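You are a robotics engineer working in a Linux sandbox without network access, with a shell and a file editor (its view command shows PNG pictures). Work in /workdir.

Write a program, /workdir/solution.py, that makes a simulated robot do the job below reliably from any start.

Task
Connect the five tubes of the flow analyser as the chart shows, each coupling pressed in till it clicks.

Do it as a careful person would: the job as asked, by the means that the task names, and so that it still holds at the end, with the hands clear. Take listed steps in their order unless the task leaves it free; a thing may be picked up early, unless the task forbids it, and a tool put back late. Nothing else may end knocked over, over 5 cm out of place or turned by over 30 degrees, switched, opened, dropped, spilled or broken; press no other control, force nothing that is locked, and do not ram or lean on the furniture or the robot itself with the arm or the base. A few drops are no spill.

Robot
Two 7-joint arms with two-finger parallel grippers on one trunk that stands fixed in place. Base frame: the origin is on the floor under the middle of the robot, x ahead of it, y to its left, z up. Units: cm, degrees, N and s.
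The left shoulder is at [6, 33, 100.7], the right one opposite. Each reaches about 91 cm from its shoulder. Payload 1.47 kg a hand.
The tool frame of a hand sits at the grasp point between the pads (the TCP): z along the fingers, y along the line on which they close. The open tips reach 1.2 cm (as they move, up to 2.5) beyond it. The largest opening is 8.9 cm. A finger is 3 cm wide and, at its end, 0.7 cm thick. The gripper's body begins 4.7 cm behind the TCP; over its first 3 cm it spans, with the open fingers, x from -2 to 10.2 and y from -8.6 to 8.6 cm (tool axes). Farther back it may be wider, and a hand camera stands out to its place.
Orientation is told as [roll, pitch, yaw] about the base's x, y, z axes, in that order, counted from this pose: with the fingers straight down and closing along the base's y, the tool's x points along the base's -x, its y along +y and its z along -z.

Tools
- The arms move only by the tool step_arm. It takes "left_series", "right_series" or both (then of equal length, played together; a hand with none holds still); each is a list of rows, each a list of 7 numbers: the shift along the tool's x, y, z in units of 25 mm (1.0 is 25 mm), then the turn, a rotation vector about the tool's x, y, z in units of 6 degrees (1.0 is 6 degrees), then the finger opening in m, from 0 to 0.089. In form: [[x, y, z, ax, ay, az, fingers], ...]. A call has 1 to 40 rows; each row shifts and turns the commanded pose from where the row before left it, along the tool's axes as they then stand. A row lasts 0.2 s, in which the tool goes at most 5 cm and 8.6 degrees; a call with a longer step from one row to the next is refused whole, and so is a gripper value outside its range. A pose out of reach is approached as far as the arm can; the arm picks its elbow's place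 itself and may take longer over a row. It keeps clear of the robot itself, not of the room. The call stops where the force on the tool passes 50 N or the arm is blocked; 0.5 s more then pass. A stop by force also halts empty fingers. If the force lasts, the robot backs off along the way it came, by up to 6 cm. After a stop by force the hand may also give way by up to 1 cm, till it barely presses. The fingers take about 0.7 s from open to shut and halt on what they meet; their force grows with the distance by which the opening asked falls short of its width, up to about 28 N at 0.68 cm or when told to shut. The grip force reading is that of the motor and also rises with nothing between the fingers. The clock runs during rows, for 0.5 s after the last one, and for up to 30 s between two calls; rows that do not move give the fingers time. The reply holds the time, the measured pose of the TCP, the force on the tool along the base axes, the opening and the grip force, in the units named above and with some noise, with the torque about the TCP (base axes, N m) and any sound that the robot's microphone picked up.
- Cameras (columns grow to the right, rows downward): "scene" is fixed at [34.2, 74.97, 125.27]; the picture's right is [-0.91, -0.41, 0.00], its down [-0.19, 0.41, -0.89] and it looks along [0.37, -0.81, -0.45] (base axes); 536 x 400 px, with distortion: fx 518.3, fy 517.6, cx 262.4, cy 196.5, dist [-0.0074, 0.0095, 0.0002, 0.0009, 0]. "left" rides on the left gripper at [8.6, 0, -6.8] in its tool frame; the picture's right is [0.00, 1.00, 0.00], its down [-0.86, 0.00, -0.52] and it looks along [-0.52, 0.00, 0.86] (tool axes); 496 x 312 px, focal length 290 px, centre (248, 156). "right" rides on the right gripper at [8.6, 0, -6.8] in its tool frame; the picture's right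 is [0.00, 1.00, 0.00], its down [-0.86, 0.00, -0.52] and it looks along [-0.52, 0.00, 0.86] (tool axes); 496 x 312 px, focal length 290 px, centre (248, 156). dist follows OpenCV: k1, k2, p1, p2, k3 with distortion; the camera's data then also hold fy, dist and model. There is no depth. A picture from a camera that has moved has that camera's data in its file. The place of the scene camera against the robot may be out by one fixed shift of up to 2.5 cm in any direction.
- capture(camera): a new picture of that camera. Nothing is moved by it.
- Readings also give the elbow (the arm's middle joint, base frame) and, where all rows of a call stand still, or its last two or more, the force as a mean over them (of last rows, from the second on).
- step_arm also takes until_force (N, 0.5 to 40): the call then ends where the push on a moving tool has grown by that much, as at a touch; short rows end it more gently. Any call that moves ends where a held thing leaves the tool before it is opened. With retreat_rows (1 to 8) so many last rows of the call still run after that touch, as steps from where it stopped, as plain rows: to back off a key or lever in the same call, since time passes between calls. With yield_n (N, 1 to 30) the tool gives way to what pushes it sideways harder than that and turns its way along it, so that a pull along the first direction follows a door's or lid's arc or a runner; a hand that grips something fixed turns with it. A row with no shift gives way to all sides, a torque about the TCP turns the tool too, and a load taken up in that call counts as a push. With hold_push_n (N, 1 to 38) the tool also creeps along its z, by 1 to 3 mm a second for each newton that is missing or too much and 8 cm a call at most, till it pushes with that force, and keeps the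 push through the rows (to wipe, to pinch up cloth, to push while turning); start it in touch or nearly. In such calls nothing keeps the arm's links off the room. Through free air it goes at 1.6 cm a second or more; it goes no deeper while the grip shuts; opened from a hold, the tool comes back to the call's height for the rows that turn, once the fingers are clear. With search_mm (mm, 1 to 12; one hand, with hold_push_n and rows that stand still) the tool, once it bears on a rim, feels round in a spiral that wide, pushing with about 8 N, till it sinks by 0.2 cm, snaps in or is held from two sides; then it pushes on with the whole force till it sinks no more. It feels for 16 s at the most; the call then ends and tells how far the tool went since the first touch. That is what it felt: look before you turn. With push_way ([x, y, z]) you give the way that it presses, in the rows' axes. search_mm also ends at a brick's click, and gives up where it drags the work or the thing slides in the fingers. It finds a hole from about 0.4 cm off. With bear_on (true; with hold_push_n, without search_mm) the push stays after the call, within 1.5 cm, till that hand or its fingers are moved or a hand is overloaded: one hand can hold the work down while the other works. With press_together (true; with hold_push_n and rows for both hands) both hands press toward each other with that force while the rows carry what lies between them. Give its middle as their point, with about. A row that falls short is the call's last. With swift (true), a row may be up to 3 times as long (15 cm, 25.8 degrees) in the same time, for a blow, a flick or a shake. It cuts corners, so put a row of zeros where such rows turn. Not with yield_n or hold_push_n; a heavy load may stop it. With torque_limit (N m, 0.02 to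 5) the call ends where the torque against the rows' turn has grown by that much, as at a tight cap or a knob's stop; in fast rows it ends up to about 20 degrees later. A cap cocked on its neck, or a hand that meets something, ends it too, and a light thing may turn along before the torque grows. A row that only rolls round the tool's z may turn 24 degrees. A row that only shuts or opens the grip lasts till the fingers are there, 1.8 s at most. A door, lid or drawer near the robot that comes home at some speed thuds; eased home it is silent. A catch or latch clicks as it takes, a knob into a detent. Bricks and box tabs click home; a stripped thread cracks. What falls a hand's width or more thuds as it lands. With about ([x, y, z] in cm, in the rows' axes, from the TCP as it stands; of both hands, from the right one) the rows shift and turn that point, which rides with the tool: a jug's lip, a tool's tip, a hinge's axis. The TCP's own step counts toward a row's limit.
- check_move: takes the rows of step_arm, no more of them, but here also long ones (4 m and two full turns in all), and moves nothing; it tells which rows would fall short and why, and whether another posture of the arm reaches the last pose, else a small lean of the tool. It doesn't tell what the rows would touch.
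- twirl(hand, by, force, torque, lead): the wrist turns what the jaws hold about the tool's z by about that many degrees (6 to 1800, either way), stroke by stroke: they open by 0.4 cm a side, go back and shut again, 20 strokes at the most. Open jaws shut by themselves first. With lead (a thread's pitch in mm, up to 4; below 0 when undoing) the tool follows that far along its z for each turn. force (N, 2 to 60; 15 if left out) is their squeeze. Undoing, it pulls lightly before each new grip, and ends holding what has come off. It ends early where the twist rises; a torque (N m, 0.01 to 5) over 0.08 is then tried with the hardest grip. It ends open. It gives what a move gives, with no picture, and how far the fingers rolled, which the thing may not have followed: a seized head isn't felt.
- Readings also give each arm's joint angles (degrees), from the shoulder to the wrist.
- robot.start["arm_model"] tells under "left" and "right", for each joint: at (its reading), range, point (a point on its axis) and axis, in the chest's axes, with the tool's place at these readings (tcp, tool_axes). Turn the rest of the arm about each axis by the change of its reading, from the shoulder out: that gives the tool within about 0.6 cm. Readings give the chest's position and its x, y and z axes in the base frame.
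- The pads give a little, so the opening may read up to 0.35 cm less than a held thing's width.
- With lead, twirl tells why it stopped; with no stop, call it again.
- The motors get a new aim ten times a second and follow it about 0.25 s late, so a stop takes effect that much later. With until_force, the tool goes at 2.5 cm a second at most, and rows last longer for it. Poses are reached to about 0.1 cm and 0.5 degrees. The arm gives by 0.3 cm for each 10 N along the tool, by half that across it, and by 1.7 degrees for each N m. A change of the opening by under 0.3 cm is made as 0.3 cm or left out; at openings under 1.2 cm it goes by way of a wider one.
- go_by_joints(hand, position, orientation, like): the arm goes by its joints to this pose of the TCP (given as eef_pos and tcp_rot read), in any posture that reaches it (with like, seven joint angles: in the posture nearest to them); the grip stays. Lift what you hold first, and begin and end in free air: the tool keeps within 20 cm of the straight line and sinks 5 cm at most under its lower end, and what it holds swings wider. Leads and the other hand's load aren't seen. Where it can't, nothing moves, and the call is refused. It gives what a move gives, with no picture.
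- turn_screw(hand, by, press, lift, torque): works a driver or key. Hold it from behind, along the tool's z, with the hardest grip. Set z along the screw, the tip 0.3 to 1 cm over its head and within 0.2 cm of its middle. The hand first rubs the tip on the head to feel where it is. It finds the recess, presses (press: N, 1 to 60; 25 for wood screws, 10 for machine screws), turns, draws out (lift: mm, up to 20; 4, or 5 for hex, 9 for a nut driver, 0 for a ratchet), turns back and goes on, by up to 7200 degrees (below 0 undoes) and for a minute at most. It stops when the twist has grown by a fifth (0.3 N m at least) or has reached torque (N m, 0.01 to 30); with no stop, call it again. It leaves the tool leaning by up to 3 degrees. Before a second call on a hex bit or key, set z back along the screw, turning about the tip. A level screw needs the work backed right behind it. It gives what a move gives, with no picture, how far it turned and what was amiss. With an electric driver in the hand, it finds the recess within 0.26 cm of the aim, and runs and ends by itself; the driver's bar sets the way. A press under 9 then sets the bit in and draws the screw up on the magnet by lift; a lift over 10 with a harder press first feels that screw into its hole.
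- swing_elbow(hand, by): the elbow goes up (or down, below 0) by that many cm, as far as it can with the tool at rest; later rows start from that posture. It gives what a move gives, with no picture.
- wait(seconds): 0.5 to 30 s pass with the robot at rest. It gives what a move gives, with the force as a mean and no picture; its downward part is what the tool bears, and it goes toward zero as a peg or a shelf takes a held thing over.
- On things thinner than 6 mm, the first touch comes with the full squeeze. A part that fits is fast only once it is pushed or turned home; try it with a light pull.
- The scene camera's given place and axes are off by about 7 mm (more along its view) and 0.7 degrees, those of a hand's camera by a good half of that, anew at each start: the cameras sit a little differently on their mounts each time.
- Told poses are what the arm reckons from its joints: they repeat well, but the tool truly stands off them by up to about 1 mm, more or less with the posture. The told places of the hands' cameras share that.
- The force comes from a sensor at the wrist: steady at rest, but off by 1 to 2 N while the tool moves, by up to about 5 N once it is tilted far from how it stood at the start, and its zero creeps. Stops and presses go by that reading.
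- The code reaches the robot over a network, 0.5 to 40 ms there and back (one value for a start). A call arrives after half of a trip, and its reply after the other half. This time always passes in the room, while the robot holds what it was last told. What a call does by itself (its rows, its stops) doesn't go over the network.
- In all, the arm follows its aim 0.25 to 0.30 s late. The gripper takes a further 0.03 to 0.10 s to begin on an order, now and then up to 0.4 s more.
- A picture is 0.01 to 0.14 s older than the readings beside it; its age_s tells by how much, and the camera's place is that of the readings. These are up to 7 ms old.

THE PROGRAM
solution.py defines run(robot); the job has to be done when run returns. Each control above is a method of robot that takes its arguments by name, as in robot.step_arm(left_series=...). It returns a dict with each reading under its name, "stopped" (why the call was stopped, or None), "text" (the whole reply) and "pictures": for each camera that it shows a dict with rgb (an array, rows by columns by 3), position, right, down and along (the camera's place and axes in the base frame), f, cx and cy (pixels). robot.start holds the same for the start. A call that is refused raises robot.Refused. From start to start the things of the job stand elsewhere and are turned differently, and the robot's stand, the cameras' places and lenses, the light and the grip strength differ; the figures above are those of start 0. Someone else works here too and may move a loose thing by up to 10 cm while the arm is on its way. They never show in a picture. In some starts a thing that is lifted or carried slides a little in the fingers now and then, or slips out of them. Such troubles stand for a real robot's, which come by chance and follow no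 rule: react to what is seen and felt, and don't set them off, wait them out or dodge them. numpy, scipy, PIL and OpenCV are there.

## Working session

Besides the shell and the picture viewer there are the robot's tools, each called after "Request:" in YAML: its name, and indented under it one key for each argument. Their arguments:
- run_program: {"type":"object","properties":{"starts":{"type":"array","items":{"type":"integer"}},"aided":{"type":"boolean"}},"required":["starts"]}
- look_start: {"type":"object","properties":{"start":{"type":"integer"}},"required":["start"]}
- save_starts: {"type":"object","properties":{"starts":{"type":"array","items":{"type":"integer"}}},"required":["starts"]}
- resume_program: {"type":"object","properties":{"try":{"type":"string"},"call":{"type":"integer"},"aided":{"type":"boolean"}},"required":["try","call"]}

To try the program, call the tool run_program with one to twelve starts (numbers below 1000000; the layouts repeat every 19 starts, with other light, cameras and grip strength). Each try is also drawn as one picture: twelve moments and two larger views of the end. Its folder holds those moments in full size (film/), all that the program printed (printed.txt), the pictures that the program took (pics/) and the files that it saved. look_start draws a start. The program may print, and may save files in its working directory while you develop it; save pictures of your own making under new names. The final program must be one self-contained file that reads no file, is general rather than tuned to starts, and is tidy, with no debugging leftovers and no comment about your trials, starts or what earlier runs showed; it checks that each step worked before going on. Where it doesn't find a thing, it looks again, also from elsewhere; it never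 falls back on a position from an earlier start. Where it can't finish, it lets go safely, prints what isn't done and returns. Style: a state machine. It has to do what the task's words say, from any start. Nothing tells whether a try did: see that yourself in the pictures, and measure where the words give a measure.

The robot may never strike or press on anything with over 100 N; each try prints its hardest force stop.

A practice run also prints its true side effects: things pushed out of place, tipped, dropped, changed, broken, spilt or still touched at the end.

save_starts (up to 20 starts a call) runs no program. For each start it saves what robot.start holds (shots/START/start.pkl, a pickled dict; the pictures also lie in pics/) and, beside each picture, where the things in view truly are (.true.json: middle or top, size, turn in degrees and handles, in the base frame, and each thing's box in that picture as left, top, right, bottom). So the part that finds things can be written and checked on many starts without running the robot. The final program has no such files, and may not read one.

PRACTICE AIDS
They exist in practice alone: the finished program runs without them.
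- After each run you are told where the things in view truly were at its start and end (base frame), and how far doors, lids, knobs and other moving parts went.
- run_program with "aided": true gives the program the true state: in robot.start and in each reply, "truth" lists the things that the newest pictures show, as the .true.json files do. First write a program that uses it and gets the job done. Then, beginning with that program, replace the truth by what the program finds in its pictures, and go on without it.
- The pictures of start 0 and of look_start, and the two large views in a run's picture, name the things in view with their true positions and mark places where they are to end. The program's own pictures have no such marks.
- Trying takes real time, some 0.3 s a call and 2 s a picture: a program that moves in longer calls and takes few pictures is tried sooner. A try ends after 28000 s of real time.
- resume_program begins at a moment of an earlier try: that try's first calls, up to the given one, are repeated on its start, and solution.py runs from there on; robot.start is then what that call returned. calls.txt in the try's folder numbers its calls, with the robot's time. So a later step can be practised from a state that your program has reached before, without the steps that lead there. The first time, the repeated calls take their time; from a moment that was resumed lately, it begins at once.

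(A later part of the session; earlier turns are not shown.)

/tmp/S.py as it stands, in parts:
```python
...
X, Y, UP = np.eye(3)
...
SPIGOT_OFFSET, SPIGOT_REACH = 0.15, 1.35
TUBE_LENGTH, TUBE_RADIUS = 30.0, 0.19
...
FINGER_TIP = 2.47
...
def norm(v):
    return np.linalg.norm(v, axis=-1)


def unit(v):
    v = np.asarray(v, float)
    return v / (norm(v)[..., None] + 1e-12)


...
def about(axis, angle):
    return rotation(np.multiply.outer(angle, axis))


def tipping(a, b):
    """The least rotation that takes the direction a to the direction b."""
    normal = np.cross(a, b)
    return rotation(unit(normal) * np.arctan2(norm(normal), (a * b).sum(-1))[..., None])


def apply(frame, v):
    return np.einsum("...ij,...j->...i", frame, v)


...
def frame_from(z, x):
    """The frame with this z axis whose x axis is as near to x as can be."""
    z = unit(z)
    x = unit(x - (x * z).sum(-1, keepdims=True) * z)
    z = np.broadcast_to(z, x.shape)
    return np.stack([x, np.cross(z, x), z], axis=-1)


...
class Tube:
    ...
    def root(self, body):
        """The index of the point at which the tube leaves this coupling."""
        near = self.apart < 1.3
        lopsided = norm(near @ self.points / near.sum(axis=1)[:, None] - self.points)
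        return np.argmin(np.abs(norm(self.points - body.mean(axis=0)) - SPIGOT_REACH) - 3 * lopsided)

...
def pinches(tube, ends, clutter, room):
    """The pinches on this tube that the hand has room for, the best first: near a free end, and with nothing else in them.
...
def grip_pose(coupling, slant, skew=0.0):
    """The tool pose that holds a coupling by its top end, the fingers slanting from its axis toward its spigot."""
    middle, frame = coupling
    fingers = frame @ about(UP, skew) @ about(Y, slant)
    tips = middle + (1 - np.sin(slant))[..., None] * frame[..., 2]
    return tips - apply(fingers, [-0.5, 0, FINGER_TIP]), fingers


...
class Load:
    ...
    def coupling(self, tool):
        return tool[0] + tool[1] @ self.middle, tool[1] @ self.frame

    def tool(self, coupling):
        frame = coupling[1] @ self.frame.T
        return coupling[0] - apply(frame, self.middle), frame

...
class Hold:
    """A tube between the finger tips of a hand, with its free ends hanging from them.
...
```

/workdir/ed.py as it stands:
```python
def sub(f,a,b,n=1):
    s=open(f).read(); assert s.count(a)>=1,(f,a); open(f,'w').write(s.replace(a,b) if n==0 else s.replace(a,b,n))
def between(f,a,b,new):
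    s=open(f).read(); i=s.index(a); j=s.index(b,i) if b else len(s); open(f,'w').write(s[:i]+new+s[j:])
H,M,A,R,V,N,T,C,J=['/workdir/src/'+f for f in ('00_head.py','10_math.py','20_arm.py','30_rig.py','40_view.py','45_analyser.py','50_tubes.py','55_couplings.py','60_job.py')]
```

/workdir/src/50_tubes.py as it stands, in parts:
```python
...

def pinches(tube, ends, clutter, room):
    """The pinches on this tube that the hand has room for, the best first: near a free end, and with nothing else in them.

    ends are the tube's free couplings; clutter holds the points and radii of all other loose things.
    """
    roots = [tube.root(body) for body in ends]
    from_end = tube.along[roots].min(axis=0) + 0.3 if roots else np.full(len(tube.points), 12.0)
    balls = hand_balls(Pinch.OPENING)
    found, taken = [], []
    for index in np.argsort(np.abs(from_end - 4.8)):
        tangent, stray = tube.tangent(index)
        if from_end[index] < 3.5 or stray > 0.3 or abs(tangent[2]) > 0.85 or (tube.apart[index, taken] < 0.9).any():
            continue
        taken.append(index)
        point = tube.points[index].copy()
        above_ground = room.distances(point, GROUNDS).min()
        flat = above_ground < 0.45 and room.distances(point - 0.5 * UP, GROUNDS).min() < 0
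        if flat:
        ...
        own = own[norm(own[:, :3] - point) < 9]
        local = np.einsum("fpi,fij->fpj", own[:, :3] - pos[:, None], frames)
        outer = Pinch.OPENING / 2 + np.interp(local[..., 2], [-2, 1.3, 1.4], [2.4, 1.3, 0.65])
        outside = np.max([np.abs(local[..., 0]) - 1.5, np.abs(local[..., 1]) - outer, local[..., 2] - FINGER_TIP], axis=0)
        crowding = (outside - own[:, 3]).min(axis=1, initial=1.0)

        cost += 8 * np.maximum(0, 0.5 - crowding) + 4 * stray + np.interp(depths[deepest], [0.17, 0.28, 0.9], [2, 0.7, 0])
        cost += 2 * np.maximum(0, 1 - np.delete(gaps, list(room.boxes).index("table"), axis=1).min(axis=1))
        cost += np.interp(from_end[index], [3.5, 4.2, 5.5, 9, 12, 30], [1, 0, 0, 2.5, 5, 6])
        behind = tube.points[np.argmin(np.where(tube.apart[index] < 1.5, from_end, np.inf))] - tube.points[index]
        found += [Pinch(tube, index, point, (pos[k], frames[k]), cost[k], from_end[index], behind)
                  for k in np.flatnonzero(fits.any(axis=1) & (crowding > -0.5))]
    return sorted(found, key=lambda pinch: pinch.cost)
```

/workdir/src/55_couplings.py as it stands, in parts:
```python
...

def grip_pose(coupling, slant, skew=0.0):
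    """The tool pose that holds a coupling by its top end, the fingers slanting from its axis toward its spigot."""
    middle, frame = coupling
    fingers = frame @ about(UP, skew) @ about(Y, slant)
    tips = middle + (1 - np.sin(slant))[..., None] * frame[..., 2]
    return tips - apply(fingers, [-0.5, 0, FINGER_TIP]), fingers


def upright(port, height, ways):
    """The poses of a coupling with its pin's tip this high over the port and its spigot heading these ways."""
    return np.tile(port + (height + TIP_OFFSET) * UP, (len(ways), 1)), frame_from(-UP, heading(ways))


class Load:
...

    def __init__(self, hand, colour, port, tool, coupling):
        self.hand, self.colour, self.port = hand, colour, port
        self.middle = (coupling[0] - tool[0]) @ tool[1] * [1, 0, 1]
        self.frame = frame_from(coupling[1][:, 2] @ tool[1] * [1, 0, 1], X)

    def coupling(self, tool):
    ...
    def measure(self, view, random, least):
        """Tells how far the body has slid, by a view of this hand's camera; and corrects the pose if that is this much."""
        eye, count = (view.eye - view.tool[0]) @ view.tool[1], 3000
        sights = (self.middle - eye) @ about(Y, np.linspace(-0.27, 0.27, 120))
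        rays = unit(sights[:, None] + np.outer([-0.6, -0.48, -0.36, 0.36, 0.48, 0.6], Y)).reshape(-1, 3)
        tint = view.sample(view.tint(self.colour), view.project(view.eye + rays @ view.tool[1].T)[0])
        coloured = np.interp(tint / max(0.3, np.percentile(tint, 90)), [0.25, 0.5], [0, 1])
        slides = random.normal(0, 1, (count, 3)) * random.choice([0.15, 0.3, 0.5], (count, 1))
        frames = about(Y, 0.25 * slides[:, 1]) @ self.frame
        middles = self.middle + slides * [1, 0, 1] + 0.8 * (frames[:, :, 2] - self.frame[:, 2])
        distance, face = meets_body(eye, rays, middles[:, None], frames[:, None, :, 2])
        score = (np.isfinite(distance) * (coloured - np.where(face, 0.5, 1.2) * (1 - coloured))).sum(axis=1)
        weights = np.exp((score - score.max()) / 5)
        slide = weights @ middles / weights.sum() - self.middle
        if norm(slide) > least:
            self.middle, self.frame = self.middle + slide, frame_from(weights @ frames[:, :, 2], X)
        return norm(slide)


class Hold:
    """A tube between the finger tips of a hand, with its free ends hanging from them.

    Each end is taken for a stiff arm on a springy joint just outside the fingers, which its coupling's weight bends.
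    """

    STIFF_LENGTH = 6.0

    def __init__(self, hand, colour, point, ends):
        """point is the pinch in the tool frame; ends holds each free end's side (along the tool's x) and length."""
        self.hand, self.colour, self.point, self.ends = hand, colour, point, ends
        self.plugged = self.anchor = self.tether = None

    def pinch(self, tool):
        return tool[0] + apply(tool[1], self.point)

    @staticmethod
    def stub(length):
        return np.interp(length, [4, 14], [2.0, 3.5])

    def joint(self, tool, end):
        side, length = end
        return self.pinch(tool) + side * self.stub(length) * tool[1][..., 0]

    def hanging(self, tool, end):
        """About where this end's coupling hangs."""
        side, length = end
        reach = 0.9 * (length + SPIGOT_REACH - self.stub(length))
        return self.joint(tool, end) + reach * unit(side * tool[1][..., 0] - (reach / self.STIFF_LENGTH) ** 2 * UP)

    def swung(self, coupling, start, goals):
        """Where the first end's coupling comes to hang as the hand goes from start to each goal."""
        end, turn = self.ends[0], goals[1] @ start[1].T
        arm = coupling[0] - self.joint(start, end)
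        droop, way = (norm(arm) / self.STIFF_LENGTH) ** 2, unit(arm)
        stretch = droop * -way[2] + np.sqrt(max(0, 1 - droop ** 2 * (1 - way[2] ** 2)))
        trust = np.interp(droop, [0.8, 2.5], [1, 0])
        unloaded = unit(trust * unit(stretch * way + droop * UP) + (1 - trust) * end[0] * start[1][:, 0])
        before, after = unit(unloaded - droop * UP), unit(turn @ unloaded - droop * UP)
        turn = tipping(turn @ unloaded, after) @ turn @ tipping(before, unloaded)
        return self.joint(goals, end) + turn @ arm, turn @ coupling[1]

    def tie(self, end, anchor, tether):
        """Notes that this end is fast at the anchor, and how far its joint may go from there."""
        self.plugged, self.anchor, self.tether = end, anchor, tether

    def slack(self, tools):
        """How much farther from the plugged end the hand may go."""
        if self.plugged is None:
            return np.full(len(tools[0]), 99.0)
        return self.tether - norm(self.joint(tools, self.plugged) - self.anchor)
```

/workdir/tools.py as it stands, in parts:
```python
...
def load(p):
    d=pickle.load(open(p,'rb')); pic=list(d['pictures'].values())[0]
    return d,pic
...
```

View /workdir/v/a.png

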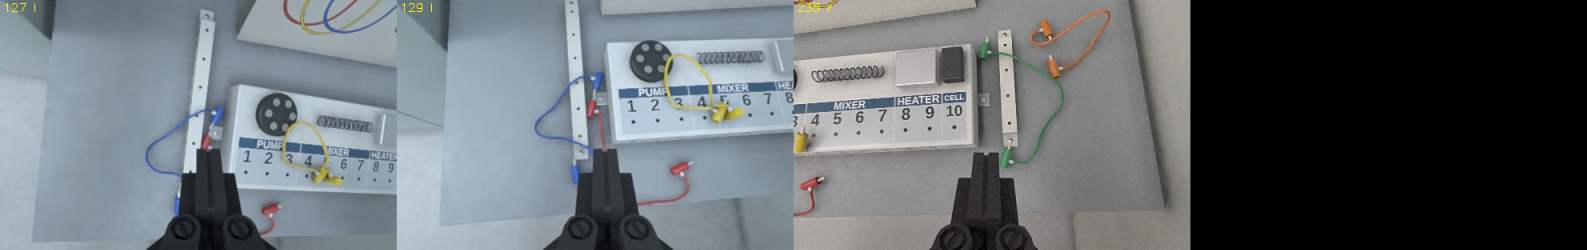

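```bash
cd /workdir && cp -r src old/src_ctx5a
python3 - <<'E'
from ed import *
between(C,'def grip_pose','def upright','''def grip_pose(coupling, slant, turn):
    """The tool pose that holds a coupling by its top end, with its spigot in the gap between the fingers.

    The fingers slant from its axis toward the side of the hand's camera; turn is 0 where the spigot is on that side too.
    """
    middle, frame = coupling
    fingers = frame @ about(UP, turn) @ about(Y, slant)
    tips = middle + (1 - np.abs(np.sin(slant)))[..., None] * frame[..., 2]
    return tips - apply(fingers, FINGER_TIP * UP - np.multiply.outer(np.clip(2 * slant, -0.5, 0.5), X)), fingers


''')
sub(C,'''    def __init__(self, hand, colour, port, tool, coupling):
        self.hand, self.colour, self.port = hand, colour, port
        self.middle = (coupling[0] - tool[0]) @ tool[1] * [1, 0, 1]
        self.frame = frame_from(coupling[1][:, 2] @ tool[1] * [1, 0, 1], X)
''','''    def __init__(self, hand, colour, tool, coupling):
        self.hand, self.colour = hand, colour
        self.middle = (coupling[0] - tool[0]) @ tool[1] * [1, 0, 1]
        self.frame = frame_from(coupling[1][:, 2] @ tool[1] * [1, 0, 1], coupling[1][:, 0] @ tool[1])
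''')
sub(C,"frame_from(weights @ frames[:, :, 2], X)","frame_from(weights @ frames[:, :, 2], self.frame[:, 0])")
sub(C,'''        return norm(slide)

''','''        return norm(slide)

    def hold(self):
        """The tube as it hangs from this coupling."""
        return Hold(self.hand, self.colour, self.middle, [(self.frame[:, 0], TUBE_LENGTH + SPIGOT_REACH)], self)

''')
between(C,'class Hold:',None,'''class Hold:
    """A tube that hangs from a hand, which pinches it or holds one of its couplings, the load.

    Each free end is taken for a stiff arm on a springy joint just outside the fingers, which its coupling's weight bends.
    """

    STIFF_LENGTH = 6.0

    def __init__(self, hand, colour, point, ends, load=None):
        """point is where the tube is held, and ends has the way and the length of each free end, in the tool frame."""
        self.hand, self.colour, self.point, self.ends, self.load = hand, colour, point, ends, load

    @property
    def longest(self):
        return max(length for _, length in self.ends)

    def place(self, tool):
        return tool[0] + apply(tool[1], self.point)

    @staticmethod
    def stub(length):
        return np.interp(length, [4, 14], [2.0, 3.5])

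    def joint(self, tool, end):
        way, length = end
        return self.place(tool) + self.stub(length) * apply(tool[1], way)

    def hanging(self, tool, end):
        """About where this end's coupling hangs."""
        way, length = end
        reach = 0.85 * (length + SPIGOT_REACH - self.stub(length))
        return self.joint(tool, end) + reach * unit(apply(tool[1], way) - (reach / self.STIFF_LENGTH) ** 2 * UP)

    def strands(self, tool):
        """Points along the free ends."""
        return np.concatenate([np.linspace(self.joint(tool, end), self.hanging(tool, end), 10, axis=-2) for end in self.ends], axis=-2)

    def swung(self, coupling, start, goals):
        """Where the first end's coupling comes to hang as the hand goes from start to each goal."""
        end, turn = self.ends[0], goals[1] @ start[1].T
        arm = coupling[0] - self.joint(start, end)
        droop, way = (norm(arm) / self.STIFF_LENGTH) ** 2, unit(arm)
        stretch = droop * -way[2] + np.sqrt(max(0, 1 - droop ** 2 * (1 - way[2] ** 2)))
        trust = np.interp(droop, [0.8, 2.5], [1, 0])
        unloaded = unit(trust * unit(stretch * way + droop * UP) + (1 - trust) * start[1] @ end[0])
        before, after = unit(unloaded - droop * UP), unit(turn @ unloaded - droop * UP)
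        turn = tipping(turn @ unloaded, after) @ turn @ tipping(before, unloaded)
        return self.joint(goals, end) + turn @ arm, turn @ coupling[1]
''')
sub(T,'''def pinches(tube, ends, clutter, room):
    """The pinches on this tube that the hand has room for, the best first: near a free end, and with nothing else in them.

    ends are the tube's free couplings; clutter holds the points and radii of all other loose things.
    """
    roots = [tube.root(body) for body in ends]''','''def pinches(tube, clutter, room):
    """The pinches on this tube that the hand has room for, the best first: near an end, and with nothing else in them.

    clutter holds the points and radii of all other loose things.
    """
    roots = [tube.root(body) for body in tube.bodies]''')
sub(T,"np.interp(from_end[index], [3.5, 4.2, 5.5, 9, 12, 30], [1, 0, 0, 2.5, 5, 6])","np.interp(from_end[index], [3.5, 4.8, 6.5, 10, 15, 30], [1.5, 0, 0, 1.5, 3, 2])")
sub(T,"np.argsort(np.abs(from_end - 4.8))","np.argsort(np.abs(from_end - 5.5))")
E
cat src/45_analyser.py | sed -n 1,110p
```

```text
# ---------------------------------------------------------------- the analyser

def dark_spots(view, level):
    """The pixels at which the view shows a small dark spot on a plain bright ground at this level."""
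    scale, low, high = 8, np.array([40.0, -60.0]), np.array([95.0, 50.0])
    x, y = np.meshgrid(*(np.arange(a, b, 1 / scale) for a, b in zip(low, high)), indexing="ij")
    pixels = view.project(np.stack([x, y, np.full_like(x, level)], axis=-1))[0].astype(np.float32)
    flat = cv2.GaussianBlur(cv2.remap(view.grey, pixels, None, cv2.INTER_LINEAR), (0, 0), 0.9)
    ring = cv2.circle(np.zeros((15, 15), np.uint8), (7, 7), 7, 1, 1)
    dimmest, brightest = cv2.erode(flat, ring), cv2.dilate(flat, ring)
    peaks = (flat == cv2.erode(flat, np.ones((9, 9)))) & (dimmest > 0.45)
    peaks &= (dimmest - flat > 0.07) & (dimmest - flat > 0.6 * (brightest - dimmest))
    spots = []
    for row, column in np.argwhere(peaks[6:-6, 6:-6]) + 6:
        near = np.s_[row - 5:row + 6, column - 5:column + 6]
        weight = np.maximum(0, 0.7 * dimmest[row, column] + 0.3 * flat[row, column] - flat[near])
        spots.append((pixels[near] * weight[..., None]).sum(axis=(0, 1)) / weight.sum())
    spots = np.array(spots, float).reshape(-1, 2)
    return spots[view.sample(view.chroma, spots) < 0.12]


def rows_of_ten(marks, shortest, longest):
    """Rows of ten evenly spaced places, left to right, on which six or more of these level marks lie.

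    Gives for each row its places and the index of the mark at each place, or -1.
    """
    rows = {}
    for a, b in itertools.permutations(marks, 2):
        step = b - a
        if not (shortest < norm(step) < longest and -step[1] > 0.8 * norm(step)):
            continue
        for tolerance in (0.15, 0.1, 0.07):
            places = np.round((marks - a) @ step / (step @ step))
            near = norm(marks - a - places[:, None] * step) < tolerance * norm(step)
            near = np.flatnonzero(near & (np.abs(places) < 10))
            if len(set(places[near])) < 2:
                break
            step, a = np.polyfit(places[near], marks[near], 1)
        at = dict(zip(places[near], near))
        for first in range(-9, 1):
            index = tuple(at.get(first + k, -1) for k in range(10))
            if index.count(-1) <= 4:
                rows[index] = a + (first + np.arange(10))[:, None] * step
    return [(places, np.array(index)) for index, places in rows.items()]


def scaled_row(view, places, pitch):
    """The middle and the turn of a row with this pitch that the view shows at these places."""
    step = places[1] - places[0]
    return view.eye + (places.mean(axis=0) - view.eye) * pitch / norm(step), wrap(bearing(step) + np.pi / 2)


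def find_analyser(view):
    """The analyser as this view shows it: a row of ten ports with the blue band behind it. None if it doesn't."""
    level = view.eye[2] - 40
    blue = (view.rgb[..., 2] - view.rgb[..., 0] > 0.06).astype(float)
    band = np.array([[u, v, 0] for u in (4.2, 4.8, 5.4) for v in np.linspace(-19.5, 19.5, 118)])
    best, found = 0.0, None
    for places, index in rows_of_ten(view.on_level(dark_spots(view, level), level), 3, 5):
        analyser = Analyser(*scaled_row(view, places, PORT_PITCH))
        pixels, _ = view.project(analyser.to_base(band))
        share = view.sample(blue, pixels).mean()
        score = share + 0.01 * (index >= 0).sum()
        if view.shows(pixels).all() and share > 0.25 and score > best:
            best, found = score, analyser
    return found


def read_chart(view):
    """The ports of each colour, read off the chart's row of dots, and that row's middle and turn. None if unclear."""
    radius = 0.62 * view.focal / 36
    ring = 2.0 * radius * heading(np.linspace(0, 2 * np.pi, 24, endpoint=False))[:, :2]
    pixels, colours = [], []
    for colour, mask in view.masks.items():
        inside = cv2.GaussianBlur(cv2.distanceTransform(mask.astype(np.uint8), cv2.DIST_L2, 5), (0, 0), 1.0)
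        peaks = np.argwhere((inside == cv2.dilate(inside, np.ones((9, 9)))) & (inside > 0.45 * radius))[:, ::-1]
        for pixel in peaks[view.sample(mask.astype(float), peaks[:, None] + ring).mean(axis=1) < 0.25]:
            pixels.append(pixel)
            colours.append(colour)
    if len(pixels) < 10:
        return None
    for places, index in rows_of_ten(view.on_level(np.array(pixels), view.eye[2] - 25), 2.5, 5.5):
        ports = {c: tuple(k for k in range(10) if index[k] >= 0 and colours[index[k]] == c) for c in COLOURS}
        if all(len(pair) == 2 for pair in ports.values()):
            return (ports, *scaled_row(view, places, CHART_PITCH))
    return None


def finger_tip_pixel(views):
    """Where one camera's views with shut fingers show the near edge of their tips, or None."""
    dark = np.max([v.grey for v in views], axis=0) < 0.3
    _, labels = cv2.connectedComponents(cv2.morphologyEx(dark.astype(np.uint8), cv2.MORPH_CLOSE, np.ones((1, 9))))
    fingers = (labels == labels[-30, labels.shape[1] // 2]) & (labels > 0)
    rows = np.flatnonzero(fingers.sum(axis=1) > 18)
    if not len(rows) or fingers[rows[0] + 3:rows[0] + 9].sum(axis=1).max() > 50:
        return None
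    return np.array([np.nonzero(fingers[rows[0] + 3:rows[0] + 9])[1].mean(), rows[0] - 0.5])


class Analyser:
    """Where the analyser stands. Its ports also serve as the marks by which the cameras are calibrated."""

    def __init__(self, middle, turn):
        self.middle, self.turn = middle, turn

    @property
    def axes(self):
        return rotation([0, 0, self.turn])
```

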